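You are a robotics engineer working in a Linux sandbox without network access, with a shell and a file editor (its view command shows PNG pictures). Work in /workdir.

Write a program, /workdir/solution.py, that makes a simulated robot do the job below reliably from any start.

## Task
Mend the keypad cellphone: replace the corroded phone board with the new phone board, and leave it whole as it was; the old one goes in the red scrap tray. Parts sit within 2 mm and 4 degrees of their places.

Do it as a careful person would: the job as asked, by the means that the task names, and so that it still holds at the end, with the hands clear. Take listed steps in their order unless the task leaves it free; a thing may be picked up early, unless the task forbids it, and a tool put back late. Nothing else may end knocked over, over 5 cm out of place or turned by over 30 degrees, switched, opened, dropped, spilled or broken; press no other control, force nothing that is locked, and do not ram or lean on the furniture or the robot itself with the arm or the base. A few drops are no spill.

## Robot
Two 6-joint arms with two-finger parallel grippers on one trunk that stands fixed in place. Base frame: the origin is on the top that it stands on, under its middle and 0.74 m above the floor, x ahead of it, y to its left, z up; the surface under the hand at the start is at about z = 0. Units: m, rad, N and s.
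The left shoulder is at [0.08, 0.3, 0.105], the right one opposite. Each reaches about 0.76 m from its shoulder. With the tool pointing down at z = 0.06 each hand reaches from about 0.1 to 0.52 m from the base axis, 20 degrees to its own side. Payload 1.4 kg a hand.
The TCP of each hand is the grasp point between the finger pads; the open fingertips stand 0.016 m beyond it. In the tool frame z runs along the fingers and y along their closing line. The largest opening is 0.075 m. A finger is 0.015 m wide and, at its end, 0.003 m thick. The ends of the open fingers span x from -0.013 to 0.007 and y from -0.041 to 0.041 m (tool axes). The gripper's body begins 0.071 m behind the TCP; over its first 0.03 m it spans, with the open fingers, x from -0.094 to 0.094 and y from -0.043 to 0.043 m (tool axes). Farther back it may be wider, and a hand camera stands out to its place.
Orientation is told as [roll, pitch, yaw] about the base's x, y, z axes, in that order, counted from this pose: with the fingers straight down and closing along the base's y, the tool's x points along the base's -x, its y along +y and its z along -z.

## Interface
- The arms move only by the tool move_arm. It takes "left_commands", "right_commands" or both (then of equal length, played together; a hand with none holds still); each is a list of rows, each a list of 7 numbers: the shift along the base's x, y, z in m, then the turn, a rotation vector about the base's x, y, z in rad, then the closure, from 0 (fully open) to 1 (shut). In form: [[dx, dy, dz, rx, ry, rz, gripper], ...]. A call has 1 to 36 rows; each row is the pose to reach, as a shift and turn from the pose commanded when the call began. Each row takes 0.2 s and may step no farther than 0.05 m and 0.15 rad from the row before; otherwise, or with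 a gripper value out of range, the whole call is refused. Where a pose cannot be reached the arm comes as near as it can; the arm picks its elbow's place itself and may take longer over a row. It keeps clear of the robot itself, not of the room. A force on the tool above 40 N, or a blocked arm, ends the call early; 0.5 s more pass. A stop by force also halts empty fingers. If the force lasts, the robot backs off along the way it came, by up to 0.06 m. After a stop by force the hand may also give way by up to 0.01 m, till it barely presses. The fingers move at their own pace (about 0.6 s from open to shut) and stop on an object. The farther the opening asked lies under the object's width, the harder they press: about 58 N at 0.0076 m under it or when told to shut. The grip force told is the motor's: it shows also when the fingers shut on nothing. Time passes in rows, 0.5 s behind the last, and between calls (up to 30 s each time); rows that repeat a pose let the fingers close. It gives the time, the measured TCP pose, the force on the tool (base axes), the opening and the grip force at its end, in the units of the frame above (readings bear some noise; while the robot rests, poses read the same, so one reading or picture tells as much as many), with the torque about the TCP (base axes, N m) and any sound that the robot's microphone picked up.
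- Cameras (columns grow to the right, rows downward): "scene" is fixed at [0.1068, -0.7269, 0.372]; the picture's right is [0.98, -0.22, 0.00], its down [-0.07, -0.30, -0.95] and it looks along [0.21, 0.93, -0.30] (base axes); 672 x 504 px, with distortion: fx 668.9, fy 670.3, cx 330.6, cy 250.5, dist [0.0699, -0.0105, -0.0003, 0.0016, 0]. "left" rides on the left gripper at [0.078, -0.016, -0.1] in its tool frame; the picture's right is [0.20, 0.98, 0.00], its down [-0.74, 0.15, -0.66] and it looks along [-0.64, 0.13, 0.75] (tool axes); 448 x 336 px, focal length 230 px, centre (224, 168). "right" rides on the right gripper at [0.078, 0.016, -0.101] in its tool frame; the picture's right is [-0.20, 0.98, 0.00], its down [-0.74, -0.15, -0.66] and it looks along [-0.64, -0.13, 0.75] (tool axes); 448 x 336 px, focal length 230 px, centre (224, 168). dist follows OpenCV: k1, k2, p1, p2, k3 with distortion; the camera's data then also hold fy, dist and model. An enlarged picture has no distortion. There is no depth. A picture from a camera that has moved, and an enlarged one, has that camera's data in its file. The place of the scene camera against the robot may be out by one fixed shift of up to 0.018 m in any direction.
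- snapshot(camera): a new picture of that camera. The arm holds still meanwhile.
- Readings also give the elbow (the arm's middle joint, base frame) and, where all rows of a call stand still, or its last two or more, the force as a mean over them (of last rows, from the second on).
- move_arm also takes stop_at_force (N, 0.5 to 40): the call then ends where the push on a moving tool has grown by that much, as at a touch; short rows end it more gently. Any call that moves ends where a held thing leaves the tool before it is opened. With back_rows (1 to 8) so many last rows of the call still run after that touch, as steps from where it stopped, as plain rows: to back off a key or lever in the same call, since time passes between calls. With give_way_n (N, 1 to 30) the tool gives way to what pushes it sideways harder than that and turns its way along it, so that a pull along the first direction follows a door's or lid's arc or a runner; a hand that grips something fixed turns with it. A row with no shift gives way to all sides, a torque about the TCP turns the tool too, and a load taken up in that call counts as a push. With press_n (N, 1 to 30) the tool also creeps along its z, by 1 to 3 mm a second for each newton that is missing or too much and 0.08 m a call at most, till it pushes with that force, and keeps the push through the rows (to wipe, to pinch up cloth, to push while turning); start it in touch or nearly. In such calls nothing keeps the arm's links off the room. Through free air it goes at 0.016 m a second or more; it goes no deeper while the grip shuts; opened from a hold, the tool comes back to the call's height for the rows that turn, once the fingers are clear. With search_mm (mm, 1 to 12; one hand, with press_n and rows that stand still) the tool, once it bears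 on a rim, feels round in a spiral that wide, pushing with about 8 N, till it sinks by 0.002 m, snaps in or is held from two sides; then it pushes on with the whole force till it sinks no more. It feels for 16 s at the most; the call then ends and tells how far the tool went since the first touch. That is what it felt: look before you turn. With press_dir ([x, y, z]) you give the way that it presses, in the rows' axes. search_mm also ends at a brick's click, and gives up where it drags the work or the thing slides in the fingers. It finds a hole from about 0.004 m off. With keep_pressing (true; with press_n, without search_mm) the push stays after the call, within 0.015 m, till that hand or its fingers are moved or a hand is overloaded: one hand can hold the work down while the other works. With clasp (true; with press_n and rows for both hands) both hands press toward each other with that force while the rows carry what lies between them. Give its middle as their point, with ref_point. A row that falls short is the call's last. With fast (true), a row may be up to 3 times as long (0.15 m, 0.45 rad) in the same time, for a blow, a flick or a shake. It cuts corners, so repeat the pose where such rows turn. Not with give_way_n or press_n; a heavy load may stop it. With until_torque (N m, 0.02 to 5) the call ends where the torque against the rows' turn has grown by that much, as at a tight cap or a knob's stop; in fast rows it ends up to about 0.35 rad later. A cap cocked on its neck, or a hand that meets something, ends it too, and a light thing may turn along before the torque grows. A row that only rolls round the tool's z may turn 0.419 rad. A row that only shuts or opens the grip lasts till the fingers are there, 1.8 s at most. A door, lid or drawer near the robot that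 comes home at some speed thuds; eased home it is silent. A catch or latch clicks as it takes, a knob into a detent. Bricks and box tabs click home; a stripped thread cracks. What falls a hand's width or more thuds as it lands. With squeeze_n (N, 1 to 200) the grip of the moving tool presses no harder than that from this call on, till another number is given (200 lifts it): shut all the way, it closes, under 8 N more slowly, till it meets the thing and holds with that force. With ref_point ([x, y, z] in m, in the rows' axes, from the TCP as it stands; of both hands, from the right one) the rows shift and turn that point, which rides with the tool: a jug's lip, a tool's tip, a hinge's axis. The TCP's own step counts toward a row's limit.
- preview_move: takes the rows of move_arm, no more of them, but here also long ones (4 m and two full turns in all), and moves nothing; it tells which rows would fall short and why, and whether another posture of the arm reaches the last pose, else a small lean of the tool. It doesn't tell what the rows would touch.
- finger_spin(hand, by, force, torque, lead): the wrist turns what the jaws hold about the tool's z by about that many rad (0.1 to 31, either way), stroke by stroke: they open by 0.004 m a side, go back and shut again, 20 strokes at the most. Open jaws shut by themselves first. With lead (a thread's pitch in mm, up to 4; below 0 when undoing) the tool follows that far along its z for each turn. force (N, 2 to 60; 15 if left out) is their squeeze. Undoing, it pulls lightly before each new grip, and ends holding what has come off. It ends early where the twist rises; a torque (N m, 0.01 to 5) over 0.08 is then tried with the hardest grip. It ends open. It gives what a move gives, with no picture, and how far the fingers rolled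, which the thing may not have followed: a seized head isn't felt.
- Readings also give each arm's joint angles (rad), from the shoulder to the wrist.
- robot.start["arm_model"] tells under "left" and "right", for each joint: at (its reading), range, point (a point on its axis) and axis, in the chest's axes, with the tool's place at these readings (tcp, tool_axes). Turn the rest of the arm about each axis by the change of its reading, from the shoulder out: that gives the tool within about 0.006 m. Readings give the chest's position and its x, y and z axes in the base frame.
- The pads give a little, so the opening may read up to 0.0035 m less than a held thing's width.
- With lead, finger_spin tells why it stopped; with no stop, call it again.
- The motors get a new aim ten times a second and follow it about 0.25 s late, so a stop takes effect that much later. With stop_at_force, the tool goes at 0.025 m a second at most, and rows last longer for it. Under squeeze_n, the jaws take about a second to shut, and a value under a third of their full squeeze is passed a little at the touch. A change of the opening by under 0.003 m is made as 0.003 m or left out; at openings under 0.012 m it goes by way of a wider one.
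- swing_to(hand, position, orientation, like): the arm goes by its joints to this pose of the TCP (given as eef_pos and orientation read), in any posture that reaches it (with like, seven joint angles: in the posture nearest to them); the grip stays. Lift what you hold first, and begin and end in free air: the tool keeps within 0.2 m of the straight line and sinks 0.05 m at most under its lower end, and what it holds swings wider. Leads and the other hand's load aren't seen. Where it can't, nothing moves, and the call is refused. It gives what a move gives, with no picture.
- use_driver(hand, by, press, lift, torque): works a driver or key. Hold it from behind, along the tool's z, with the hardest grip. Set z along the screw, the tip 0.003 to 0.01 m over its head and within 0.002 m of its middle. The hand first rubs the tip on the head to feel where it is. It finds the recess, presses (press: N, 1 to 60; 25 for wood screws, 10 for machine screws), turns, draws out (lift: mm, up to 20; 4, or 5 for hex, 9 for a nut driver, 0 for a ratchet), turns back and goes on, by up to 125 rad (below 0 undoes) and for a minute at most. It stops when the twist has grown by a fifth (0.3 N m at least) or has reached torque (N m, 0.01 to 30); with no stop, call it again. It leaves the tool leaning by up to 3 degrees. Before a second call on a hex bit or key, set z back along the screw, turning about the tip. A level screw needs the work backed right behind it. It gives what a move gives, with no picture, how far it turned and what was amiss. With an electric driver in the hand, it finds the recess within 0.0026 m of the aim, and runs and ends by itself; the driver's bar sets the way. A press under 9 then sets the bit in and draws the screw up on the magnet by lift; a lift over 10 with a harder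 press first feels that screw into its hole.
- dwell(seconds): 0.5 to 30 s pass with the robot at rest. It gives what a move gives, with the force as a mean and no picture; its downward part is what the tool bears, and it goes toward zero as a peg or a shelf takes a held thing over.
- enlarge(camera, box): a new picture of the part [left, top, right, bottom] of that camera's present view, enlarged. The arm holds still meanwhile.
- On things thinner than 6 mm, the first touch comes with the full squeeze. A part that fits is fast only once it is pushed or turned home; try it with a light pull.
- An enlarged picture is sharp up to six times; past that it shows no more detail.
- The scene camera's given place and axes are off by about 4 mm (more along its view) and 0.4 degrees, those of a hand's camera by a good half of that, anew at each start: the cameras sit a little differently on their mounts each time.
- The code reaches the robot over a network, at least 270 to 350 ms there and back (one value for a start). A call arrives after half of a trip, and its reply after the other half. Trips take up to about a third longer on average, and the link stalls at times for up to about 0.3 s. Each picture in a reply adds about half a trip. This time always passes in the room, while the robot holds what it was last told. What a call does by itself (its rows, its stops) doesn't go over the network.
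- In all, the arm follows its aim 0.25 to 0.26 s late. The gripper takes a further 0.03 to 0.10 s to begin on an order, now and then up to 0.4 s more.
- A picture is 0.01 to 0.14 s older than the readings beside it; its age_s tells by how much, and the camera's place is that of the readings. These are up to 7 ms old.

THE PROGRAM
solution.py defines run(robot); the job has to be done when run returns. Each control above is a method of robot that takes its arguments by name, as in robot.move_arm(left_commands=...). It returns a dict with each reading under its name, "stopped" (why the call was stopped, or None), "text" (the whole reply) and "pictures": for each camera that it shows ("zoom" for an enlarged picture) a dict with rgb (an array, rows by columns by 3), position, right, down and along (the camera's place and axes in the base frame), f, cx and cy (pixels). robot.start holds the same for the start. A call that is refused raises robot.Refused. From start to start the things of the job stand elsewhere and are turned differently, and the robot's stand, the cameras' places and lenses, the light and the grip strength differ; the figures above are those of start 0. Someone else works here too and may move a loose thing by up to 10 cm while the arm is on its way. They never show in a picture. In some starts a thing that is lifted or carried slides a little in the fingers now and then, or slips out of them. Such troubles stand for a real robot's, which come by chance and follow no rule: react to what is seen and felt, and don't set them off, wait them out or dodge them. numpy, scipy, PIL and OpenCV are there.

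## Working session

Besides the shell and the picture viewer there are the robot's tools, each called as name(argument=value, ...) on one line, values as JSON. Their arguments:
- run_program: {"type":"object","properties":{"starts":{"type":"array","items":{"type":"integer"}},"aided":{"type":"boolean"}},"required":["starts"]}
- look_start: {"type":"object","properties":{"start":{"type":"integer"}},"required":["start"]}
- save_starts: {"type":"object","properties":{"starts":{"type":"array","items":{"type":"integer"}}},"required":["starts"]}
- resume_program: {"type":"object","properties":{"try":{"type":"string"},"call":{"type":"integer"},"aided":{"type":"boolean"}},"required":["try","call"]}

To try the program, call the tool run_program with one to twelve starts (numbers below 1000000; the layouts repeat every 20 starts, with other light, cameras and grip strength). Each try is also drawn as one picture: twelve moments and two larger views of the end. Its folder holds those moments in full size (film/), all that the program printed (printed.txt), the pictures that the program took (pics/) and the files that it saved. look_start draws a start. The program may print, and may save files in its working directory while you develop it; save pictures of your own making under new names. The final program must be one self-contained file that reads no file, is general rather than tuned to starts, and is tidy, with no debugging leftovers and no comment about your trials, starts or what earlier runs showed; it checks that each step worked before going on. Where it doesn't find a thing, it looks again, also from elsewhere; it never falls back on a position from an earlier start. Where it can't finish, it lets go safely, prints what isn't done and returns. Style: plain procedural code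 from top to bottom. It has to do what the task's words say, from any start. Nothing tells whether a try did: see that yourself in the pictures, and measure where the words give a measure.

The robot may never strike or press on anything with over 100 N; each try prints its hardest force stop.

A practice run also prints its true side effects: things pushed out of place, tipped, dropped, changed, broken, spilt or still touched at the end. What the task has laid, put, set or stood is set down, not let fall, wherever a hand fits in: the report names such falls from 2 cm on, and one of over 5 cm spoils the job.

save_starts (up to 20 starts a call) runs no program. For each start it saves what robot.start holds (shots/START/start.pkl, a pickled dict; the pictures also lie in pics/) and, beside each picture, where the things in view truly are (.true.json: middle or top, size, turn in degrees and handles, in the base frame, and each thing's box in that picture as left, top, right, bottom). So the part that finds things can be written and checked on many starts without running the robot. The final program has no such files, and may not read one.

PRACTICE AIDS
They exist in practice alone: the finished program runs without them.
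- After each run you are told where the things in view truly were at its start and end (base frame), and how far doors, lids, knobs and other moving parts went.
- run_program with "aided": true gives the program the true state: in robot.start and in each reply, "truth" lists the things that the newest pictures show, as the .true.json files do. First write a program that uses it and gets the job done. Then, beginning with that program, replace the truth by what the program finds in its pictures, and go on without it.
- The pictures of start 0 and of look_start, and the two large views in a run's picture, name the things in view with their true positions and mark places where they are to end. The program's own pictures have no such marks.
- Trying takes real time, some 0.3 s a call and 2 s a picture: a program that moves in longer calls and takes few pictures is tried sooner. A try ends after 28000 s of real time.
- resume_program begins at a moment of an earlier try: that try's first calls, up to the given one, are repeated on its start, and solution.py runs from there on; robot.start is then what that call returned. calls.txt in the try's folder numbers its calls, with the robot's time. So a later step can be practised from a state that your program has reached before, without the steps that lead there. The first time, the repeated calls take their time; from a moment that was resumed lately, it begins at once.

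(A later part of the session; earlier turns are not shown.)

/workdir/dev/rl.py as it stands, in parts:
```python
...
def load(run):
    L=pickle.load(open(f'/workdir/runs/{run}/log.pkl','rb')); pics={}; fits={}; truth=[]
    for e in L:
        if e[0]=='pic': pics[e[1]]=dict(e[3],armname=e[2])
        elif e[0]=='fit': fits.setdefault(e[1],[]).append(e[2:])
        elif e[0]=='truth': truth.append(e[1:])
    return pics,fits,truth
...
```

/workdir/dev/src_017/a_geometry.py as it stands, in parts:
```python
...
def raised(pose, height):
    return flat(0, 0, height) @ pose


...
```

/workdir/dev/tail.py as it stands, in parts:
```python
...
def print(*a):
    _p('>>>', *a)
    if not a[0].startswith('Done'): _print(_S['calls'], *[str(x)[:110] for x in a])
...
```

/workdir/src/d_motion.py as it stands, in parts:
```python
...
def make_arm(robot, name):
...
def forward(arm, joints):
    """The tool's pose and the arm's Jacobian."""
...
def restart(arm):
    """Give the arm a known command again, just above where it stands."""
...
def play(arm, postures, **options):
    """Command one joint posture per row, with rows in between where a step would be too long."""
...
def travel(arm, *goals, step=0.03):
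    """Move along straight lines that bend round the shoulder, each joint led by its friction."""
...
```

View /tmp/m.png

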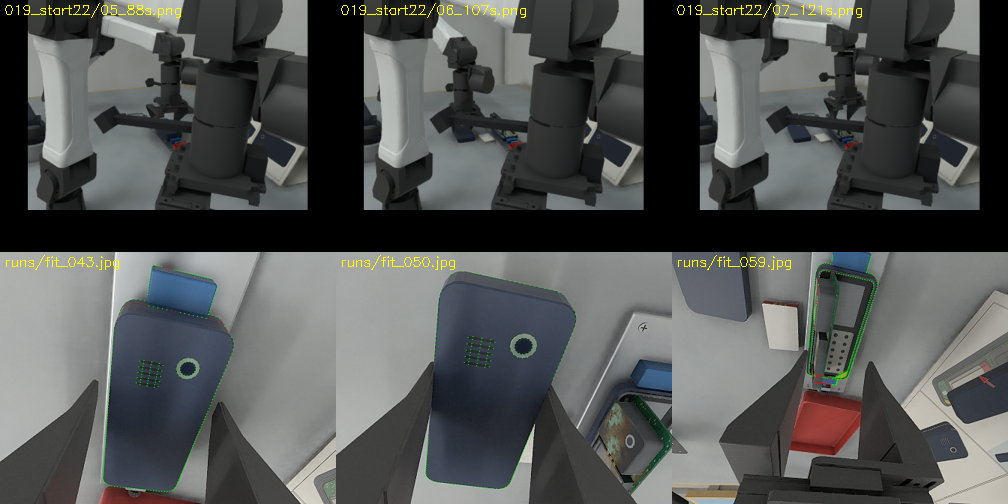

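```bash
cd /workdir; cat dev/rl.py dev/t18.py | head -90; grep -h -B3 "heard: pop" runs/018_*/dev.txt runs/019_*/dev.txt | cut -c1-150
```

```text
"""load a run's log with the current sources"""
import pickle, sys
src=''.join(open(f'/workdir/src/{n}.py').read() for n in ('a_geometry','b_things','c_vision','d_motion','e_finding','f_handling'))
exec(src)
np.set_printoptions(precision=1, suppress=True, linewidth=220)
def mm(v): return np.round(np.asarray(v)*1000,1)
def load(run):
    L=pickle.load(open(f'/workdir/runs/{run}/log.pkl','rb')); pics={}; fits={}; truth=[]
    for e in L:
        if e[0]=='pic': pics[e[1]]=dict(e[3],armname=e[2])
        elif e[0]=='fit': fits.setdefault(e[1],[]).append(e[2:])
        elif e[0]=='truth': truth.append(e[1:])
    return pics,fits,truth
def pic(d):
    p=prepared(dict(d,rgb=cv2.imdecode(d['png'],1)))
    for piece in draw_fingers(d['opening'])[1]: p=screened(p,apply(inverse(d['mount']),piece))
    return p
def draw(p,m,T,im=None,k=2):
    if im is None:
        im = cv2.resize(p['rgb'][:, :, ::-1], None, fx=k, fy=k, interpolation=cv2.INTER_CUBIC); im = np.clip(255 * (im / 255.) ** (1 / 1.4), 0, 255).astype(np.uint8)
    e = visible_edges(p, m, T)
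    if len(e) > 1:
        u, n = edge_pixels(p, e, T); pos, st = edge_candidates(p, u, n, e[:, 6], 2); good = ((np.abs(pos) < 1) & (st > .05)).any(1)
        for q, g in zip((u + .5) * k - .5, good): cv2.circle(im, tuple((q * 16).astype(int)), 14, (0, 255, 0) if g else (0, 0, 255), -1, cv2.LINE_AA, 4)
    return im
exec(open('/workdir/dev/rl.py').read())
def mkjob(off=()):
    J=make_things(); J['parts']=[J[k] for k in('old','new','battery','cover')]
    for k in off: J[k]['seated']=False
    return J
def P(run,n):
    d=load(run)[0][n]; p=pic(d); arm=dict(skew=d['skew'],mount=d['mount'],points=np.array([[.08,.3 if d['armname']=='left' else -.3,0]])); p['arm']=arm; return p,d
if __name__=='__main__':
  J=mkjob(('cover','battery'))
  for n in (154,156,159,163,166,171,176):
    p,d=P('018_start10',n); print(n,[(mm(q[:2,3]),round(np.degrees(yaw_of(q)))) for q in colour_peaks(p,camera_of(p),J['phone'])]); f=spot(J,p,J['phone']); print(f and (f['share'],f['score']))
  p,d=P('018_start12',127); p=screened(p,corners(J['old'],inverse(d['mount'])@d['grip']))
  for q in colour_peaks(p,camera_of(p),J['tray'])+[flat(.258,-.155,0,np.radians(-71))]:
    f=measure(p,J['tray']['model'],q,ROUGH); print(mm(q[:2,3]),round(np.degrees(yaw_of(q))),f['share'],f['count'],f['score'],mm((camera_of(p)@f['pose'])[:3,3]))
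[42 92s]     fit1281 share 0.93 n 280 score 163 d [ 1.8 -1.2 -0.2 -1.8 -2.2 -2.9]
[42 92s]   look left cover [367.9  16.2  21. ] -84.8 skew [ 2.8 84.1 -2.9]
[47 100s]     force [ -6.5   7.2 -12.5] at [365.6  32.5  41.8] lead [  1.1  -1.8  23.9 -16.6 -16.   -0.7]
[48 101s] !! None ['heard: pop']
--
[36 83s]   look left cover [369.4 -37.9  21. ] -92.8 skew [-25.5  85.2  -9. ]
[42 92s]     fit1281 share 0.92 n 274 score 163 d [-1.2  0.9 -0.1  0.2  2.4  2.8]
[42 92s]   look left cover [370.3 -36.9  21. ] -92.6 skew [-27.4  83.7  -9. ]
[46 99s] !! None ['heard: pop']
--
[36 87s]   look left cover [284.3 141.4  21. ] -92.1 skew [-54.4 -74.4  -3. ]
[40 93s]     fit1281 share 0.93 n 279 score 159 d [ 0.6 -0.8  0.2  2.6  2.  -3.9]
[40 93s]   look left cover [283.3 140.8  21. ] -92.4 skew [-57.4 -73.1  -3.2]
[45 101s] !! None ['heard: pop']
--
[40 89s]     fit1281 share 0.94 n 282 score 174 d [-0.5 -0.1  0.2 -1.6  0.6  1.1]
[40 89s]   look left cover [379.6  75.   21. ] -96.7 skew [-35.8  -1.5  -2.9]
[43 95s]     force [ -6.8   5.4 -10.2] at [380.7  90.8  40.7] lead [  1.5  -2.   17.3 -15.1 -18.5  -0.8]
[44 96s] !! None ['heard: pop']
--
[40 89s]     fit1281 share 0.94 n 283 score 176 d [-0.  -0.2  0.  -2.  -1.5  0.9]
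[40 89s]   look left cover [373.   78.9  21. ] -88.1 skew [-2.8  9.4 -1.9]
[43 95s]     force [ -4.9   5.  -13.4] at [371.7  95.   41.6] lead [  1.6  -0.9  23.7 -13.7 -17.6   0.5]
[44 96s] !! None ['heard: pop']
--
[35 84s]   look left cover [325.8  80.   21. ] -91.8 skew [ 15.3 -16.5  -0. ]
[38 89s]     fit1281 share 0.95 n 284 score 173 d [-0.3 -0.1 -0.  -0.3 -0.7 -0.4]
[38 89s]   look left cover [325.7  80.2  21. ] -91.8 skew [ 16.1 -16.3   0.1]
[41 94s] !! None ['heard: pop']
--
[39 83s]   look left cover [374.3 237.8  21. ] -89.5 skew [ -1.5 -83.3   0.4]
[40 85s]       settle 1.0 0.3 [ 0.1 -0.1  0.3] [ 1.1 -0.3 -0.6]
[43 89s]     force [ -5.2   1.4 -14.3] at [373.5 253.1  41.1] lead [  2.3  -0.5  23.2  -5.3 -22.6  -0. ]
[44 90s] !! None ['heard: pop']
--
[43 90s]       settle 0.3 [ 0.1 -0.  -0.3] [0.3 7.6 1.8]
[45 94s]     force [-9.   8.7 -6.4] at [374.8   2.6  40.6] lead [-0.3 -0.1  6.8  3.3  3.6 -0.5]
[46 95s]     force [-12.4  11.   -8.8] at [374.7   2.5  40.7] lead [-0.8  0.6  7.5  2.8  8.6 -0.7]
[47 96s] !! None ['heard: pop']
--
[43 93s]   look left cover [373.1  77.1  21. ] -89.0 skew [ 7.9 14.8 -1.4]
[43 93s]       settle 1.0 [ 0.3 -0.1 -0.9] [-2.8 -3.9  1.1]
[46 98s]     force [ -5.8   5.  -14.1] at [372.2  92.3  40.8] lead [  1.7  -1.1  23.7 -15.  -19.    0.7]
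[47 99s] !! None ['heard: pop']
--
[40 90s]   look left cover [371.3  76.8  21. ] -88.0 skew [15.5 21.2 -1.9]
[44 96s]       settle 1.5 1.1 0.9 0.9 0.7 [ 0.1  0.  -0.7] [  7.6 -10.2  -1.2]
[47 101s]     force [ -5.    4.4 -13.3] at [370.8  92.9  41.2] lead [  1.4  -1.7  23.4 -15.  -18.8  -1. ]
[48 102s] !! None ['heard: pop']
--
[42 94s]       settle 0.9 0.3 [ 0.2  0.2 -0.2] [-7.5 10.8  1.5]
[44 97s]     force [-10.5   8.8  -4.6] at [377.8   7.7  40.7] lead [-1.2  0.7  2.  12.2 11.3 -1. ]
[45 98s]     force [-12.6  12.5  -8.4] at [378.1   7.6  41. ] lead [-1.6  0.9  7.5  7.9  7.8 -1.3]
[46 99s] !! None ['heard: pop']
--
[41 91s]     fit1281 share 0.93 n 281 score 173 d [ 1.4 -0.2 -0.1  0.5 -0.7 -4.2]
[41 91s]   look left cover [322.6 175.2  21. ] -90.8 skew [56.4  4.7  1. ]
[44 96s]       settle 1.0 0.9 0.8 0.6 [ 0.1  0.6 -0. ] [ 1.7 -5.2 -2.7]
[47 101s] !! None ['heard: pop']
--
[42 93s]   look left cover [278.6  86.2  21. ] -86.7 skew [-48.1 -24.7  -4.6]
[42 93s]       settle 0.4 [0.3 0.3 0. ] [-4.7 -3.7  0.2]
[45 98s]     force [ -3.2   3.8 -15. ] at [277.7 102.8  41.3] lead [  1.1  -2.4  22.1 -18.4 -15.8  -2.4]
[46 99s] !! None ['heard: pop']
--
[68 137s]     fit1281 share 0.93 n 266 score 162 d [-1.   0.9 -0.6 -3.4 -1.2  3.8]
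[68 137s]   look left cover [370.2 -36.9  21. ] -92.4 skew [-27.2  85.4  -8.9]
[70 141s]       settle 4.9 1.6 0.2 [-0.1  0.  -0.2] [8.7 0.5 2.7]
[72 144s] !! None ['heard: pop']
--
[41 90s]   look left cover [376.5  81.4  21. ] -90.5 skew [ -9.1 -21.   -1.2]
[47 99s]       settle 2.0 2.1 1.9 1.9 1.2 1.1 0.9 [-0.5 -0.4 -0.7] [  7.4 -10.3   1.8]
[50 103s]     force [ -4.    3.7 -13.5] at [375.7  96.   40.7] lead [  1.6  -1.3  23.8 -14.7 -18.6  -0.1]
[51 104s] !! None ['heard: pop']
--
[41 94s]   look left cover [323.6 123.3  21. ] -85.6 skew [-29.2  44.8  -3. ]
[41 94s]       settle 0.4 [-0.2 -0.3  0.1] [  5.4 -10.9  -1.6]
[44 99s]     force [ -3.6   4.3 -13.9] at [322.4 138.9  41.7] lead [  1.3  -1.7  22.2 -13.2 -18.1  -1.8]
[45 100s] !! None ['heard: pop']
--
[38 84s]   look left cover [375.4 177.6  21. ] -91.4 skew [-1.1 -2.9 -0. ]
[38 84s]       settle 0.8 [0.2 0.6 0.5] [-6.4 -7.   3.6]
[41 89s]     force [ -4.7   2.8 -13.6] at [375.1 193.6  42.2] lead [  2.   -1.   22.6  -9.9 -20.3   2.1]
[42 90s] !! None ['heard: pop']
--
[44 95s]     fit1281 share 0.93 n 279 score 165 d [ 0.1  1.   0.3  2.6 -0.8  1.9]
[44 95s]   look left cover [373.1 113.9  21. ] -91.2 skew [ 3.6 91.6 -3.3]
[45 97s]       settle 0.9 0.8 [-0.3 -0.1 -0.7] [ 12.  -10.8   0.2]
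[49 103s] !! None ['heard: pop']
```

```bash
cd /workdir; cat > dev/k1.py <<'E'
import pickle,sys,numpy as np
np.set_printoptions(precision=1, suppress=True, linewidth=220)
L=pickle.load(open(f'/workdir/runs/{sys.argv[1]}/log.pkl','rb'))
lo,hi=int(sys.argv[2]),int(sys.argv[3])
f=lambda v:' '.join('%6.1f'%(1000*x) if abs(x)>5e-5 else '     .' for x in v)
for e in L:
    if e[0]=='kick' and lo<=e[1]<=hi:
        _,n,arm,a,p0,p1,b,k=e
        print(n,arm[0],'step',f(2*(p1-a)),'| pulse',f(p0-a),'| gone',f(b-a))
E
python dev/k1.py 019_start30 30 130; python dev/k1.py 019_start22 30 90
```

```text
34 l step      .   14.2      .      .    2.8   -1.6 | pulse      .   58.1      .      .   33.7  -21.8 | gone   -1.2    5.0    2.0    0.7    2.1   -2.9
35 l step      .    7.8      .   -2.7   -2.9      . | pulse      .   52.2      .  -37.5  -33.9      . | gone   -2.0    0.7    1.5   -5.4   -2.0   -0.1
36 l step      .    4.9    1.5      .   -6.2      . | pulse      .   52.0   29.6      .  -39.9      . | gone   -0.3    2.6   22.4   -6.1   -0.9   -0.2
37 l step      .   -2.2  -13.4      .   -6.1   -0.4 | pulse      .  -37.8  -49.7      .  -43.2  -18.4 | gone    1.0   -0.2    7.4   -3.4   -2.4    0.2
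38 l step      .   -4.3  -16.6      .      .      . | pulse      .  -44.1  -61.7      .      .      . | gone    1.0   -0.8  -47.4    5.3    0.4    0.1
39 l step      .    1.3   20.0    1.5    1.4    0.9 | pulse      .   47.2   56.0   35.6   31.5   20.5 | gone    0.9   15.8    8.3   16.3    4.7    3.0
42 l step      .  -11.1   -8.6      .   -4.7   -5.0 | pulse      .  -58.0  -43.2      .  -43.0  -28.2 | gone   -1.4   -5.3   -1.9   -0.9   -6.2   -4.1
43 l step      .   -6.5   -5.8      .   -2.4   -1.9 | pulse      .  -53.5  -42.8      .  -37.5  -23.1 | gone   -1.3   -0.3  -24.6    0.7   -3.3    0.1
44 l step      .      .    7.6    8.4   -2.2      . | pulse      .      .   40.0   42.3  -36.1      . | gone   -0.3   -0.9   10.9   12.5   -1.8      .
45 l step      .      .   -1.7   -5.1   -1.8   -3.1 | pulse      .      .  -30.7  -39.3  -35.5  -27.9 | gone   -0.7    0.1   -4.5    0.5   -0.7   -3.0
46 l step      .    1.3      .   -3.2   -3.0      . | pulse      .   42.2      .  -41.3  -38.2      . | gone    1.2    0.3    0.7   -2.6   -1.7   -0.1
48 l step      .      .    2.6      .    4.4    5.0 | pulse      .      .   28.0      .   33.9   25.7 | gone    1.3    0.3   -2.5   -1.7    2.5    5.1
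49 l step      .      .    4.5    2.6    5.4      . | pulse      .      .   36.4   28.2   36.6      . | gone    0.2   -0.7    4.8    7.3    4.0      .
50 l step      .      .      .   -4.9    1.8      . | pulse      .      .      .  -44.3   30.9      . | gone   -1.2    0.5  -10.7   -4.1    0.4   -0.2
51 l step      .      .   10.0      .   -1.8      . | pulse      .      .   44.9      .  -36.8      . | gone   -0.1   -0.1   -3.6    3.5   -2.0    0.1
52 l step      .    2.8    9.3      .      .      . | pulse      .   46.8   50.3      .      .      . | gone    2.0   10.3  -17.2    7.2      .      .
53 l step      .      .   14.5    3.2    5.2      . | pulse      .      .   65.6   25.0   39.1      . | gone   -0.4   -1.2  -27.4   17.0    3.1   -0.1
59 l step      .      .      .   -7.0    6.5   -0.7 | pulse      .      .      .  -47.9   42.3  -23.6 | gone    0.5   -0.3   -1.4   -6.1    5.8   -1.8
62 l step      .   -6.9  -11.9   -0.7  -11.0   -1.5 | pulse      .  -59.8  -45.5  -37.2  -52.1  -24.0 | gone   -1.5  -16.2   -6.1   -1.9  -17.2   -4.0
63 l step      .    5.7      .   -3.8    1.9      . | pulse      .   46.8      .  -41.3   34.2      . | gone   -1.1    1.1    3.7   -1.7    3.1      .
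64 l step      .    2.2      .   -5.4   -4.2      . | pulse      .   43.7      .  -45.2  -35.5      . | gone   -3.0   -0.1    2.0   -5.0   -3.4    0.1
65 l step      .      .      .   -2.2   -8.8      . | pulse      .      .      .  -39.5  -43.4      . | gone    0.3   -0.3    0.3   -6.4   -5.1    0.1
66 l step      .      .      .    4.0   -2.8      . | pulse      .      .      .   21.4  -35.1      . | gone      .   -0.1   -0.8    1.1   -1.3   -0.3
67 l step      .      .    2.0    1.8   -1.4      . | pulse      .      .   50.9   19.5  -33.6      . | gone    0.9    0.8   16.2    1.8   -0.4    0.2
69 l step      .      .  -11.9   -2.1    9.8      . | pulse      .      .  -48.9  -35.6   46.5      . | gone    1.7    0.8  -12.4   -6.0    7.1   -0.1
70 l step      .      .      .    4.0    7.8    3.1 | pulse      .      .      .   23.0   44.0   21.8 | gone    0.1   -0.8    2.2    2.8    7.0    0.1
78 l step      .   -4.7      .   -4.7    2.1   -2.1 | pulse      .  -51.1      .  -36.7   34.1  -22.9 | gone   -2.2   -1.6    0.1   -7.2    2.1   -4.0
87 l step      .    1.4      .   -8.4  -13.0      . | pulse      .   45.4      .  -40.5  -55.5      . | gone   -1.2   -0.5   24.6  -18.2  -12.2   -2.0
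88 l step      .   -5.8  -11.1      .   -4.3      . | pulse      .  -54.9  -45.7      .  -39.8      . | gone      .    0.7   22.3   -8.1   -2.0      .
89 l step      .  -11.8  -20.0      .   -2.1      . | pulse      .  -71.0  -67.3      .  -37.2      . | gone   -2.6  -33.4    2.1   -4.6   -5.5    0.1
90 l step      .    6.8      .  -14.6   -3.9      . | pulse      .   57.4      .  -46.0  -37.5      . | gone    0.3    4.2   21.5  -25.3   -1.5   -0.2
91 l step      .   -5.2   -7.6      .   -1.7      . | pulse      .  -54.8  -52.6      .  -35.2      . | gone    1.3   -1.5   14.0   -7.9   -3.4    0.2
92 l step      .   -9.4  -11.1      .    5.4      . | pulse      .  -64.3  -65.1      .   39.4      . | gone    1.3   -7.9  -14.3    1.6    5.3    1.9
95 l step      .      .    4.3    1.3      .      . | pulse      .      .   49.8   18.9      .      . | gone   -2.5   -1.0   14.2    1.5   -1.5   -0.2
96 l step      .      .   -9.5      .   -5.5   -3.0 | pulse      .      .  -58.6      .  -40.0  -22.6 | gone    0.6    1.8   -3.0    2.4   -5.2    0.2
97 l step      .      .   -9.6      .    1.4   -2.9 | pulse      .      .  -62.7      .   32.1  -26.1 | gone   -1.1   -0.7   -7.1    0.4    0.4   -4.0
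98 l step      .      .      .   -2.7   -2.0      . | pulse      .      .      .  -20.8  -33.6      . | gone   -1.3   -0.5    1.3   -1.5   -0.2      .
99 l step      .      .   -2.5      .   -5.6      . | pulse      .      .  -51.5      .  -42.5      . | gone    0.4   -1.7  -11.3   -1.3   -5.2    0.1
100 l step      .    1.3   10.2      .      .      . | pulse      .   49.3   54.8      .      .      . | gone      .    2.1   18.5   -0.8      .   -0.1
102 l step      .   -1.1   -4.6      .    9.6   -0.8 | pulse      .  -50.2  -50.1      .   48.1  -21.2 | gone   -0.5    0.2   -9.7    0.3    5.2      .
103 l step      .      .    2.8    1.4    3.0      . | pulse      .      .   37.2   18.7   39.4      . | gone   -0.2   -0.4    1.5    0.9    5.1    0.1
111 l step      .      .      .  -10.1   -5.4      . | pulse      .      .      .  -34.0  -41.8      . | gone   -1.3      .   -1.9   -3.9   -5.2    0.1
112 l step      .    1.3      .   -4.9   -3.7      . | pulse      .   48.6      .  -28.9  -38.4      . | gone   -0.9    0.7    4.7   -1.2   -2.0      .
113 l step      .      .   -3.9   -4.4   -4.3      . | pulse      .      .  -44.3  -30.5  -40.4      . | gone    0.6      .  -26.0   -2.0   -2.9      .
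114 l step      .    1.5   19.4      .      .      . | pulse      .   50.7   66.2      .      .      . | gone   -0.1    3.6   30.2    1.1   -0.1   -0.1
115 l step      .   -1.2  -12.3      .      .      . | pulse      .  -52.8  -53.6      .      .      . | gone    0.8   -5.8   -0.5      .   -2.2      .
116 l step      .      .   -3.2   -6.7    4.5      . | pulse      .      .  -44.6  -35.7   39.9      . | gone    0.6      .    7.5   -8.4    2.8    0.1
118 l step      .   -2.0   -6.5      .    2.9   -1.8 | pulse      .  -50.4  -56.8      .   38.0  -24.9 | gone    0.6   -0.6    2.1    0.5    0.5   -2.0
119 l step      .   -0.9   -9.2      .    4.0      . | pulse      .  -51.0  -67.7      .   43.0      . | gone   -1.7   -4.8    1.1      .    3.9      .
120 l step      .      .   -3.9   -5.1   -4.5      . | pulse      .      .  -58.7  -30.8  -41.3      . | gone    0.3   -2.0  -25.7   -1.6   -4.1    0.1
121 l step      .    4.2   17.6      .      .      . | pulse      .   53.4   58.1      .      .      . | gone   -1.6    0.2   35.9    0.5    0.2   -0.2
122 l step      .   -1.7   -8.7   -8.1   -4.5   -1.3 | pulse      .  -49.0  -61.8  -38.2  -41.0  -23.7 | gone    0.2    0.7  -16.2   -6.4   -8.0   -2.9
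123 l step      .      .    3.4    1.4    4.2    1.9 | pulse      .      .   29.0   18.9   42.9   23.2 | gone    1.8   -0.5    5.1   -1.0    6.6    2.9
129 l step      .    3.4      .   -7.2    2.7      . | pulse      .   56.3      .  -37.0   37.9      . | gone   -2.7   -0.9    1.3   -9.3    5.3   -1.1
130 l step      .    2.3    1.5      .  -10.3      . | pulse      .   58.9   23.9      .  -47.5      . | gone   -2.1    0.8   12.6    0.2   -7.4    0.1
34 l step      .    1.6      .   -5.4  -12.1      . | pulse      .   36.8      .  -42.3  -49.6      . | gone   -0.8   -0.4   -0.2   -1.9   -7.7    1.9
35 l step      .    2.1      .   -3.3   -6.9   -3.6 | pulse      .   40.5      .  -40.7  -42.8  -25.2 | gone   -0.3   -0.4    1.1   -7.8   -1.9   -2.1
36 l step      .      .    3.8      .   -5.4      . | pulse      .      .   33.5      .  -43.5      . | gone    0.4    1.2   12.7    2.0   -3.0    0.2
37 l step      .      .  -11.1      .   -1.6   -0.8 | pulse      .      .  -45.9      .  -38.3  -21.1 | gone    1.6   -1.5    1.1   -2.1   -1.4   -0.1
38 l step      .      .   -9.4      .    3.9      . | pulse      .      .  -49.6      .   35.7      . | gone   -0.9    0.1  -18.8    0.2      .      .
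39 l step      .      .    9.0      .    1.6      . | pulse      .      .   37.2      .   35.9      . | gone    0.2    0.2    0.2    0.1    1.9      .
42 l step      .      .      .   -5.8      .      . | pulse      .      .      .  -41.1      .      . | gone    0.8    0.3    3.2   -8.7    1.7      .
52 l step      .      .   -2.8   -5.9      .      . | pulse      .      .  -33.2  -38.2      .      . | gone   -2.4   -0.6   -0.9   -5.3   -1.8   -0.1
61 l step      .   11.4      .   -2.1    1.8   -0.7 | pulse      .   59.6      .  -31.5   35.8  -22.9 | gone   -1.2    5.3    1.5   -4.0    1.7   -2.1
62 l step      .    4.4    1.3      .   -3.2      . | pulse      .   51.3   30.6      .  -41.0      . | gone   -2.8    1.0   21.2    2.0   -1.7    0.1
63 l step      .      .  -14.5   -5.8   -9.4   -2.2 | pulse      .      .  -54.3  -35.9  -52.4  -24.2 | gone   -1.1   -0.3  -20.6   -5.7   -7.4   -1.0
64 l step      .      .    6.0      .   -4.8      . | pulse      .      .   33.8      .  -45.1      . | gone      .    0.3   -0.4   -0.7   -3.0   -0.1
65 l step      .      .    6.8      .   -1.9      . | pulse      .      .   40.9      .  -41.0      . | gone    0.4    0.9    2.1    1.6   -0.1      .
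68 l step      .    8.8      .   -3.2    2.6   -0.8 | pulse      .   60.8      .  -30.9   37.1  -22.5 | gone    2.9   18.0   -0.1   -0.2    2.4   -0.1
69 l step      .   -6.7   -4.0      .    7.9      . | pulse      .  -45.4  -31.5      .   46.0      . | gone    0.9   -0.8  -21.0   -1.3    5.7    1.1
70 l step      .      .    6.3    8.5    5.2    1.6 | pulse      .      .   43.1   47.5   42.3   21.8 | gone    0.8    1.4   -4.5   12.7    4.5   -0.1
71 l step      .    2.0    4.9      .    3.0    2.5 | pulse      .   44.3   47.1      .   38.5   26.0 | gone   -1.2   -0.4   19.7   -2.3    1.7      .
72 l step      .      .  -10.9      .   -2.4      . | pulse      .      .  -38.2      .  -44.6      . | gone    0.3   -2.2   17.6   -5.4   -0.1      .
73 l step      .   -4.7  -15.7   -3.6   -1.4      . | pulse      .  -45.9  -52.9  -35.1  -45.9      . | gone    0.3   -2.2    0.3  -15.5   -7.1    0.1
75 l step      .  -12.4      .    3.7   -2.9    2.4 | pulse      .  -60.4      .   35.0  -43.8   28.9 | gone    0.8   -0.7   -0.2    2.3   -3.5    1.9
76 l step      .  -11.5      .    1.6    2.6      . | pulse      .  -63.9      .   32.1   38.4      . | gone    0.7   -0.4    0.4    2.1    1.7    0.1
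77 l step      .  -10.5   -1.4      .    3.1    1.8 | pulse      .  -68.7  -35.1      .   39.6   28.0 | gone   -0.1   -6.0   -0.4   -0.5    2.0    3.9
78 l step      .   -5.0      .      .      .   -3.7 | pulse      .  -61.7      .      .      .  -29.4 | gone   -1.8    0.5   -1.2    1.7   -0.1   -3.9
79 l step      .   -4.2   -1.4      .   -4.0      . | pulse      .  -65.7  -37.2      .  -44.8      . | gone    1.9  -10.4   -0.2   -1.0   -4.0    2.0
80 l step      .    5.6      .      .    5.3      . | pulse      .   53.7      .      .   43.9      . | gone    0.1   12.2   -0.5    0.2    4.0   -0.1
```

```bash
cd /workdir; cat > dev/k2.py <<'E'
import pickle,sys,numpy as np,glob
np.set_printoptions(precision=3, suppress=True, linewidth=220)
S=pickle.load(open(glob.glob('/workdir/shots/*/start.pkl')[0],'rb')); print(S['arm_model']['left'])
L=pickle.load(open(f'/workdir/runs/019_start30/log.pkl','rb'))
for e in L:
    if e[0]=='kick' and 34<=e[1]<=70:
        _,n,arm,a,p0,p1,b,k=e
        print(n,a,p0,b)
E
python dev/k2.py
```

```text
{'at': [0.01012, 0.43249, 0.0, 1.33518, 1.36729, 1.55526, 0.01937], 'range': [[-2.58309, 3.01942], [-1.53589, 2.05949], [0.0, 0.0], [0.03491, 3.05433], [-1.53589, 1.53589], [0.03491, 3.10669], [-2.05949, 2.05949]], 'point': [[0.06, 0.3, -0.0409], [0.08, 0.2998, 0.0], [0.08, 0.2998, 0.0], [0.1907, 0.2986, 0.2397], [0.4426, 0.2961, 0.2506], [0.4826, 0.2957, 0.1769], [0.4434, 0.2955, 0.1413]], 'axis': [[0.0, 0.0, -1.0], [0.0102, 0.9999, 0.0], [0.0, 0.0, 0.0], [0.0102, 0.9999, 0.0], [0.0102, 0.9999, 0.0], [0.9999, -0.0102, 0.0066], [-0.0064, 0.0156, 0.9999]], 'slides': [False, False, False, False, False, False, False], 'tcp': [0.4002, 0.2931, 0.0101], 'tool_axes': [[-0.9999, -0.0091, -0.0063], [-0.009, 0.9998, -0.0157], [0.0064, -0.0156, -0.9999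]]}
34 [ 0.874  0.779  0.95   1.333  1.588 -0.744] [ 0.874  0.837  0.95   1.333  1.622 -0.766] [ 0.872  0.784  0.952  1.334  1.59  -0.747]
35 [ 0.872  0.784  0.952  1.334  1.59  -0.747] [ 0.872  0.836  0.952  1.296  1.556 -0.747] [ 0.87   0.785  0.953  1.328  1.588 -0.747]
36 [ 0.87   0.785  0.953  1.328  1.588 -0.747] [ 0.87   0.837  0.983  1.328  1.548 -0.747] [ 0.87   0.787  0.976  1.322  1.587 -0.747]
37 [ 0.87   0.787  0.976  1.322  1.587 -0.747] [ 0.87   0.749  0.926  1.322  1.544 -0.766] [ 0.871  0.787  0.983  1.319  1.585 -0.747]
38 [ 0.871  0.787  0.983  1.319  1.585 -0.747] [ 0.871  0.743  0.921  1.319  1.585 -0.747] [ 0.872  0.786  0.936  1.324  1.585 -0.747]
39 [ 0.872  0.786  0.936  1.324  1.585 -0.747] [ 0.872  0.833  0.992  1.36   1.617 -0.726] [ 0.873  0.802  0.944  1.34   1.59  -0.744]
42 [ 0.88   0.8    1.032  1.25   1.599 -0.733] [ 0.88   0.742  0.988  1.25   1.556 -0.761] [ 0.878  0.795  1.03   1.249  1.593 -0.737]
43 [ 0.878  0.795  1.03   1.249  1.593 -0.737] [ 0.878  0.741  0.987  1.249  1.555 -0.76 ] [ 0.877  0.794  1.005  1.25   1.59  -0.737]
44 [ 0.877  0.794  1.005  1.25   1.59  -0.737] [ 0.877  0.794  1.045  1.292  1.554 -0.737] [ 0.876  0.793  1.016  1.262  1.588 -0.737]
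45 [ 0.876  0.793  1.016  1.262  1.588 -0.737] [ 0.876  0.793  0.985  1.223  1.552 -0.765] [ 0.876  0.794  1.012  1.263  1.587 -0.74 ]
46 [ 0.876  0.794  1.012  1.263  1.587 -0.74 ] [ 0.876  0.836  1.012  1.222  1.549 -0.74 ] [ 0.877  0.794  1.012  1.26   1.585 -0.74 ]
48 [ 0.877  0.794  1.012  1.26   1.585 -0.74 ] [ 0.877  0.794  1.04   1.26   1.619 -0.714] [ 0.878  0.794  1.01   1.259  1.588 -0.735]
49 [ 0.878  0.794  1.01   1.259  1.588 -0.735] [ 0.878  0.794  1.046  1.287  1.624 -0.735] [ 0.878  0.794  1.015  1.266  1.592 -0.735]
50 [ 0.878  0.794  1.015  1.266  1.592 -0.735] [ 0.878  0.794  1.015  1.222  1.623 -0.735] [ 0.877  0.794  1.004  1.262  1.592 -0.735]
51 [ 0.877  0.794  1.004  1.262  1.592 -0.735] [ 0.877  0.794  1.049  1.262  1.556 -0.735] [ 0.877  0.794  1.     1.265  1.59  -0.735]
52 [ 0.877  0.794  1.     1.265  1.59  -0.735] [ 0.877  0.841  1.051  1.265  1.59  -0.735] [ 0.879  0.804  0.983  1.272  1.59  -0.735]
53 [ 0.879  0.804  0.983  1.272  1.59  -0.735] [ 0.879  0.804  1.049  1.298  1.63  -0.735] [ 0.879  0.803  0.956  1.29   1.593 -0.735]
59 [ 0.881  0.787  0.948  1.332  1.607 -0.733] [ 0.881  0.787  0.948  1.284  1.649 -0.757] [ 0.881  0.787  0.946  1.326  1.613 -0.735]
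62 [ 0.882  0.789  1.044  1.243  1.609 -0.733] [ 0.882  0.729  0.999  1.206  1.557 -0.757] [ 0.881  0.773  1.038  1.241  1.592 -0.737]
63 [ 0.881  0.773  1.038  1.241  1.592 -0.737] [ 0.881  0.82   1.038  1.2    1.626 -0.737] [ 0.879  0.774  1.042  1.24   1.595 -0.737]
64 [ 0.879  0.774  1.042  1.24   1.595 -0.737] [ 0.879  0.818  1.042  1.194  1.56  -0.737] [ 0.876  0.774  1.044  1.235  1.592 -0.737]
65 [ 0.876  0.774  1.044  1.235  1.592 -0.737] [ 0.876  0.774  1.044  1.195  1.548 -0.737] [ 0.877  0.774  1.044  1.228  1.587 -0.737]
66 [ 0.877  0.774  1.044  1.228  1.587 -0.737] [ 0.877  0.774  1.044  1.25   1.552 -0.737] [ 0.877  0.774  1.043  1.229  1.586 -0.737]
67 [ 0.877  0.774  1.043  1.229  1.586 -0.737] [ 0.877  0.774  1.094  1.249  1.552 -0.737] [ 0.878  0.774  1.06   1.231  1.585 -0.737]
69 [ 0.878  0.774  1.06   1.231  1.585 -0.737] [ 0.878  0.774  1.011  1.195  1.632 -0.737] [ 0.879  0.775  1.047  1.225  1.592 -0.737]
70 [ 0.879  0.775  1.047  1.225  1.592 -0.737] [ 0.879  0.775  1.047  1.248  1.636 -0.715] [ 0.88   0.774  1.049  1.228  1.599 -0.737]
```

```bash
cd /workdir; for f in dev/e{5,6,7,8,9,10,11}.py; do echo "== $f"; tail -n 32 $f | cut -c1-200; done | head -220; cat dev/motion2.py | head -30
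```

```text
== dev/e5.py
    travel(arm, [above(W, -0.02, 0.075)]); settle(arm, above(W, -0.02, 0.075), verbose=True); relax(arm)
    W = measure(arm, W, RIG)
    travel(arm, [above(W, -0.015, 0.058)], step=0.01); settle(arm, above(W, -0.015, 0.058), verbose=True); relax(arm)
    W = measure(arm, W, RIG)
    G = above(W, -0.015, 0.0405)
    travel(arm, [G], step=0.006); settle(arm, G, verbose=True); relax(arm)
    W = measure(arm, W, RIG); status(arm, 'at grip', W)
    play(arm, [arm['qc']] * 4, grip=1.0); status(arm, 'gripped', W)
    picture(arm, [0, 0, 448, 336])
    scene_zoom(robot, W[:3, 3] + [0, 0, .03], 150)
    q = arm['q'].copy(); T0 = tool_pose(arm)
    for i in range(1, 12):
        q1 = reach(arm, as_read(arm, flat(0, 0, 0.006 * i) @ T0), q)
        play(arm, [q1 + BAND * np.clip((q1 - q) / .003, -1, 1)]); status(arm, 'pull', W)
        if tool_pose(arm)[2, 3] > T0[2, 3] + 0.02: break
    picture(arm, [0, 0, 448, 336])
    scene_zoom(robot, W[:3, 3] + [0, 0, .03], 150)
    P = flat(0.26, 0.33, 0, -np.pi/2)
    travel(arm, [above(W, -0.015, 0.085), above(P, -0.015, 0.07), above(P, -0.015, 0.035)]); status(arm, 'over', P)
    travel(arm, [above(P, -0.015, 0.017)], step=0.005); status(arm, 'down', P)
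    play(arm, [arm['qc']] * 4, grip=0.0)
    travel(arm, [above(P, -0.015, 0.08)]); picture(arm, [112, 20, 336, 188])
    scene_zoom(robot, W[:3, 3] + [0, 0, .02], 130)
    scene_zoom(robot, P[:3, 3], 130)
    for x, z, yaw, box in ((-0.03, 0.075, 0, [100, 0, 380, 210]), (0.0, 0.06, 0, [100, 0, 380, 210]), (-0.025, 0.075, 0.7, [80, 30, 380, 255]), (-0.025, 0.075, 1.5, [60, 30, 400, 285]), (-0.025, 0.075
        travel(arm, [flat(0, 0, 0.085 - tool_pose(arm)[2, 3]) @ tool_pose(arm), above(W @ flat(0, 0, 0, yaw), x, 0.085), above(W @ flat(0, 0, 0, yaw), x, z)], hold=3); relax(arm)
        picture(arm, box)
    print(truth(arm['reply']))

def run(robot):
    try: body(robot)
    finally: pickle.dump(LOG, open('log.pkl', 'wb'))
== dev/e6.py
import pickle
np.set_printoptions(precision=4, suppress=True, linewidth=200)
def body(robot):
    arm = make_hand(robot, 'left')
    c = truth(robot.start)['blue back cover']['centre']
    W = flat(c[0], c[1], 0, -np.pi/2)
    travel(arm, [above(W, -0.03, 0.095)], hold=3); relax(arm)
    q0 = arm['q'].copy()
    sg = np.array([1, -1, 1, -1, 1, 1]) * [0.8, 1, 1, 1, 1, 1]
    LOG.append(('mark',))
    for k in list(range(0, 45)) + list(range(44, -30, -1)) + list(range(-30, 10)):
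        play(arm, [q0 + sg * k * 0.002] * 2)

def run(robot):
    try: body(robot)
    finally: pickle.dump(LOG, open('log.pkl', 'wb'))
== dev/e7.py
import pickle
np.set_printoptions(precision=4, suppress=True, linewidth=200)
def body(robot):
    arm = make_hand(robot, 'left')
    c = truth(robot.start)['blue back cover']['centre']
    W = flat(c[0], c[1], 0, -np.pi/2)
    travel(arm, [above(W, -0.03, 0.09)], hold=3); play(arm, [arm['q']] * 2)
    q0 = arm['q'].copy()
    rs = np.random.RandomState(1)
    for k in range(160):
        q = arm['q'].copy()
        s = np.where(rs.rand(6) < 0.5 + (q0 - q) * 20, 1, -1)
        A = s * (BAND + rs.uniform(-0.002, 0.024, 6)) * (rs.rand(6) < 0.6)
        play(arm, [q + A, q, q])
        LOG.append(('pulse', q, A, arm['q'].copy()))

def run(robot):
    try: body(robot)
    finally: pickle.dump(LOG, open('log.pkl', 'wb'))
== dev/e8.py
        q1 = solve(arm, goal(-d)); play(arm, [q1 + BAND * np.clip((q1 - q) / .006, -1, 1)] * 2); print('push', d, err(), arm['force'])
    W = look(arm, model, W, 0, part, tag); print('err', err())
    play(arm, [arm['q']] * 2)
    release(arm, part); lift(arm)
    travel(arm, [above(W, -0.03, 0.075)], grip=0.0, hold=2)
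    W = look(arm, merged(model, moved(part['model'], part['seat'])), W, 20, tag=tag + '+' + part['name'])
    scene_zoom(arm['robot'], W[:3, 3] + [0, 0, .02], 130)
    print(truth(arm['reply']))
    return W

def body(robot):
    arm = make_hand(robot, 'left'); t = truth(robot.start)
    def at(n): return flat(*t[n]['centre'][:2], 0, np.radians(t[n]['yaw']))
    W = at('blue back cover'); N = at('new phone board'); tray = at('red scrap tray')
    COVER.update(under=(stack(BOARD, BATTERY),), utag='rig+board+battery'); BATTERY.update(under=(stack(BOARD),), utag='rig+board'); BOARD.update(under=(RIG,), utag='rig')
    W = grasp(arm, COVER, stack(COVER), W, COVER['seat'], 'rig+cover')
    Pc = lay(arm, COVER, flat(0.36, 0.38, 0, -0.6))
    W = grasp(arm, BATTERY, stack(BOARD, BATTERY), W, BATTERY['seat'], 'rig+board+battery')
    Pb = lay(arm, BATTERY, flat(0.25, 0.12, 0, -np.pi / 2))
    W = grasp(arm, BOARD, stack(BOARD), W, BOARD['seat'], 'rig+board')
    lay(arm, BOARD, up(tray, 0.004))
    print(truth(arm['reply']))
    grasp(arm, BOARD, BOARD['model'], N, np.eye(4), 'board')
    W = insert(arm, BOARD, W)
    grasp(arm, BATTERY, BATTERY['model'], Pb, np.eye(4), 'battery')
    W = insert(arm, BATTERY, W)
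    grasp(arm, COVER, COVER['model'], Pc, np.eye(4), 'cover')
    W = insert(arm, COVER, W)

def run(robot):
    try: body(robot)
    finally: pickle.dump(LOG, open('log.pkl', 'wb'))
== dev/e9.py
        play(arm, [q + lead * .8] + [q + (q1 - q) * k + lead for k in (.2, .4, .6, .8, 1, 1)]); print('OFF     down ', err(), arm['force'])
        qs = []
        for a in np.arange(16) * np.pi / 4:
            q2 = solve(arm, goal(-0.005) @ flat(0.005 * np.cos(a), 0.005 * np.sin(a)))
            qs.append(q2 + lead + 0.7 * BAND * np.clip((q2 - solve(arm, goal(-0.005))) / .012, -1, 1))
        play(arm, qs + [q1 + lead] * 2); print('OFF     wiggle', err(), arm['force'])
        play(arm, [arm['q']])

def body(robot):
    arm = make_hand(robot, 'left'); t = truth(robot.start)
    def at(n): return flat(*t[n]['centre'][:2], 0, np.radians(t[n]['yaw']))
    W = at('blue back cover'); N = at('new phone board'); tray = at('red scrap tray')
    COVER.update(under=(stack(BOARD, BATTERY),), utag='rig+board+battery'); BATTERY.update(under=(stack(BOARD),), utag='rig+board'); BOARD.update(under=(RIG,), utag='rig')
    def views(model, tag):
        for x, z, yaw in ((-0.06, 0.07, 0), (-0.02, 0.065, 0.7), (0.0, 0.07, 1.4), (-0.01, 0.065, -0.6), (0.02, 0.09, 2.2), (-0.03, 0.10, 0.3)):
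            lift(arm); travel(arm, [above(W @ flat(0, 0, 0, yaw), x, 0.085), above(W @ flat(0, 0, 0, yaw), x, z)], hold=2, grip=0.0)
            look(arm, model, W, 40, tag=tag)
        lift(arm)
    views(stack(COVER), 'rig+cover')
    W = grasp(arm, COVER, stack(COVER), W, COVER['seat'], 'rig+cover', True)
    Pc = lay(arm, COVER, flat(0.36, 0.38, 0, -0.6))
    views(stack(BOARD, BATTERY), 'rig+board+battery')
    W = grasp(arm, BATTERY, stack(BOARD, BATTERY), W, BATTERY['seat'], 'rig+board+battery', True)
    Pb = lay(arm, BATTERY, flat(0.22, 0.3, 0, -np.pi / 2))
    views(stack(BOARD), 'rig+board')
    W = grasp(arm, BOARD, stack(BOARD), W, BOARD['seat'], 'rig+board', True)
    lay(arm, BOARD, flat(0.24, 0.08, 0, -np.pi / 2))
    views(RIG, 'rig')

def run(robot):
    try: body(robot)
    finally: pickle.dump(LOG, open('log.pkl', 'wb'))
== dev/e10.py
    for i in range(50):
        d = np.array([0.00004, 0.0004, 0, 0.0004, 0, 0.00004])
        r = robot.move_arm(left_commands=[[*map(float, d), 0.0]])
        arm['cmd'] = frame(Rot.from_rotvec(d[3:]).as_matrix() @ arm['cmd'][:3, :3], arm['cmd'][:3, 3] + d[:3])
    take_reading(arm, r); arm['qc'] = reach(arm, arm['cmd'], arm['qc'])
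    travel(arm, [G]); feel(arm, 'small')
    def sync():
        T = arm['read']
        r = robot.swing_to(hand='left', position=[float(x) for x in T[:3, 3] + [0, 0, .005]], orientation=[float(x) for x in Rot.from_matrix(T[:3, :3] @ R0).as_euler('xyz')])
        print(r['text'][:60].replace('\n', ' '), [l for l in r['text'].split('\n') if not l.startswith(('t:', 'left_', 'right_', 'chest'))])
        arm['cmd'] = flat(0, 0, .005) @ T; arm['qc'] = reach(arm, arm['cmd'], arm['qc']); take_reading(arm, r)
        print('after swing', gap(arm['read'], arm['cmd']) * 1000)
    sync(); feel(arm, 'swing')
    rs = np.random.RandomState(1); q0 = arm['q'].copy()
    for k in range(150):
        play(arm, [q0 + rs.uniform(-.03, .03, 6), q0 + rs.uniform(-.003, .003, 6)])
    feel(arm, 'random')
    for k in range(6):
        travel(arm, [above(W @ flat(0, 0, 0, 2.2), 0.02, 0.09)]); travel(arm, [above(flat(.25, .35), 0, 0.09)]); travel(arm, [G])
    feel(arm, 'far')
    sync(); feel(arm, 'swing')
    W = look(arm, stack(COVER), W, 50, tag='rig+cover')
    travel(arm, [above(W, 0, 0.058)], grip=1.0, step=0.01); settle(arm, above(W, 0, 0.053), 0.001)
    for n in (10, 25):
        r = robot.move_arm(left_commands=[[0, 0, 0, 0, 0, 0, 1.0]] * 12, press_n=n); take_reading(arm, r); print(r['text']); status(arm, 'pressed', W)
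    arm['qc'] = arm['q'].copy(); arm['cmd'] = arm['read'].copy()
    play(arm, [arm['qc']] * 3); status(arm, 'still', W)
    lift(arm); feel(arm, 'after press')
    sync(); feel(arm, 'swing')
def run(robot):
    try: body(robot)
    finally: pickle.dump(LOG, open('log.pkl', 'wb'))
== dev/e11.py
import pickle
def run(robot):
    out=[]
    arms=[make_arm(robot,n) for n in ('left','right')]
    for arm,s in zip(arms,(1,-1)):
        restart(arm)
        for b in ((-60,-38,-15,10,35,60) if s>0 else (-45,-20,5,30)):
            a=np.radians(b)*s
            P=arm['points'][0]+0.28*np.array([np.cos(a),np.sin(a),0])
            G=flat(P[0],P[1],0.145,a-s*np.pi/2)@frame(DOWN)
            travel(arm,G,step=0.04)
            p=take_picture(arm)
            if np.abs(gap(arm['read'],G)).max()>.03: print(arm['name'],b,gap(arm['read'],G).round(3))
            out.append(dict(arm=arm['name'],mount=arm['mount'],read=arm['read'],opening=arm['opening'],shoulder=arm['points'][0],**{k:p[k] for k in('rgb','f','cx','cy')}))
    pickle.dump((out,{n:robot.start['pictures'][n] for n in('left','right')}),open('survey.pkl','wb'))

import itertools
KICK = np.array([0.015, 0.034, 0.027, 0.033, 0.029, 0.019])
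SUBSETS = np.array(list(itertools.product((False, True), repeat=6)))

def seed(arm, T):
    d = T[:3, 3] - arm['point'][0]
    return np.array([-np.arctan2(d[1], d[0]), 0.5, 1.5, 1.1, 1.57, 0.0])

def solve(arm, T):
    B = as_read(arm, T)
    return reach(arm, B, seed(arm, B))

def travel(arm, goals, step=0.03, grip=None, hold=1, **kw):
    qs = []; q = arm['q']
    for G in goals:
        qa, qb = q, solve(arm, G)
        A, B = fk(arm, qa), fk(arm, qb)
        n = int(max(np.linalg.norm(B[:3, 3] - A[:3, 3]) / step, np.abs(qb - qa).max() / (step * 4))) + 1
        for i in range(1, n + 1):
            q1 = qa + (qb - qa) * i / n
            q1 = reach(arm, frame(fk(arm, q1)[:3, :3], A[:3, 3] + (B[:3, 3] - A[:3, 3]) * i / n), q1)
            lead = BAND * np.clip((q1 - q) * n / 0.006, -1, 1)
            if i == 1: qs.append(q + lead * 0.8)
            qs.append(q1 + lead); q = q1
    return play(arm, qs + qs[-1:] * hold + [q + 0.3 * lead], grip, **kw)

def settle(arm, goal, tol=0.0005, tries=12, about=np.zeros(3), weights=(1, 1, .6, .025, .025, .05), verbose=False):
    B = fk(arm, solve(arm, goal)); w = np.array(weights)
    kick = arm.setdefault('kick', np.array([KICK, KICK]))
```

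```bash
cd /workdir; cat > dev/exp.sh <<'E'
cd /workdir/src; cat a_geometry.py b_things.py c_vision.py d_motion.py e_finding.py f_handling.py ../dev/$1.py > ../solution.py; python -m py_compile ../solution.py
E
cat > dev/e12.py <<'E'

import pickle
LOG = []
_tr = take_reading
def take_reading(arm, reply):
    _tr(arm, reply); arm['reply'] = reply
def P(arm, tag, rows):
    q = arm['joints'].copy(); play(arm, rows); r = arm['reply']
    LOG.append((tag, r['t'], q, np.array(rows), arm['joints'].copy(), np.r_[r['left_wrist_force'], r['left_ft_torque']], forward(arm, arm['joints'])[1]))
def body(robot):
    arm = make_arm(robot, 'left'); restart(arm)
    q0 = np.array([0.88, 0.77, 0.86, 1.42, 1.59, -0.74])
    G = forward(arm, q0)[0]; print(G[:3, 3])
    travel(arm, raised(G, 0.01), G)
    for k in range(3): P(arm, 'rest', [arm['aim']])
    q0 = arm['joints'].copy()
    sg = np.array([0.5, -1, 1, -1, 1, 1])
    for k in list(range(0, 18)) + list(range(17, -18, -1)) + list(range(-17, 8)):
        P(arm, 'stair', [q0 + sg * k * 0.004] * 2)
    for j, amps in ((1, (25, 35, 45, 55, 65)), (2, (20, 27, 34, 41, 48)), (3, (30, 40))):
        for a in amps:
            for s in (1, -1):
                q = arm['joints'].copy(); d = np.eye(6)[j] * s * a / 1000
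                P(arm, 'pulse', [q + d, q, q]); P(arm, 'after', [q])
def run(robot):
    try: body(robot)
    finally: pickle.dump(LOG, open('log.pkl', 'wb'))
E
sh dev/exp.sh e12
```

```text
(no output)
```

run_program(starts=[30,22,0], aided=true)

```text
start 30: the program ran to its end; ended at 176 s after 132 calls; force stops 0; side effects: none; picture: runs/020_start30/film.png
truly, at the start (base frame, m): new phone board middle [0.192, 0.173, 0.007], turned 102.0 degrees; blue back cover middle [0.375, -0.02, 0.028], turned -90.0 degrees; scrap top [0.444, -0.309, 0.004], turned -97.0 degrees; red scrap tray middle [0.444, -0.309, 0.013], turned -97.0 degrees; leaflet middle [0.56, 0.076, 0.133], turned -102.0 degrees
truly, at the end (base frame, m): new phone board middle [0.192, 0.173, 0.007], turned 102.0 degrees; blue back cover middle [0.375, -0.02, 0.028], turned -90.0 degrees; scrap top [0.444, -0.309, 0.004], turned -97.0 degrees; red scrap tray middle [0.444, -0.309, 0.013], turned -97.0 degrees; leaflet middle [0.56, 0.076, 0.133], turned -102.0 degrees
[ 0.36661884 -0.01948556  0.09826851]

start 22: the program ran to its end; ended at 169 s after 132 calls; force stops 0; side effects: none; picture: runs/020_start22/film.png
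truly, at the start (base frame, m): new phone board middle [0.318, 0.179, 0.007], turned -8.0 degrees; blue back cover middle [0.375, -0.02, 0.028], turned -90.0 degrees; scrap top [0.388, -0.221, 0.004], turned -99.0 degrees; red scrap tray middle [0.388, -0.221, 0.013], turned -99.0 degrees; leaflet middle [0.608, -0.164, 0.133], turned -93.0 degrees
truly, at the end (base frame, m): new phone board middle [0.318, 0.179, 0.007], turned -8.0 degrees; blue back cover middle [0.375, -0.02, 0.028], turned -90.0 degrees; scrap top [0.388, -0.221, 0.004], turned -99.0 degrees; red scrap tray middle [0.388, -0.221, 0.013], turned -99.0 degrees; leaflet middle [0.608, -0.164, 0.133], turned -93.0 degrees
[ 0.36664426 -0.01933692  0.09843832]

start 0: the program ran to its end; ended at 171 s after 132 calls; force stops 0; side effects: none; picture: runs/020_start0/film.png
truly, at the start (base frame, m): new phone board middle [0.285, 0.206, 0.007], turned 59.0 degrees; blue back cover middle [0.375, 0.03, 0.028], turned -90.0 degrees; scrap top [0.264, -0.092, 0.004], turned -95.0 degrees; red scrap tray middle [0.264, -0.092, 0.013], turned -95.0 degrees; leaflet middle [0.612, 0.045, 0.133], turned -87.0 degrees
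truly, at the end (base frame, m): new phone board middle [0.285, 0.206, 0.007], turned 59.0 degrees; blue back cover middle [0.375, 0.03, 0.028], turned -90.0 degrees; scrap top [0.264, -0.092, 0.004], turned -95.0 degrees; red scrap tray middle [0.264, -0.092, 0.013], turned -95.0 degrees; leaflet middle [0.612, 0.045, 0.133], turned -87.0 degrees
[ 0.36669587 -0.01936285  0.09822299]
```

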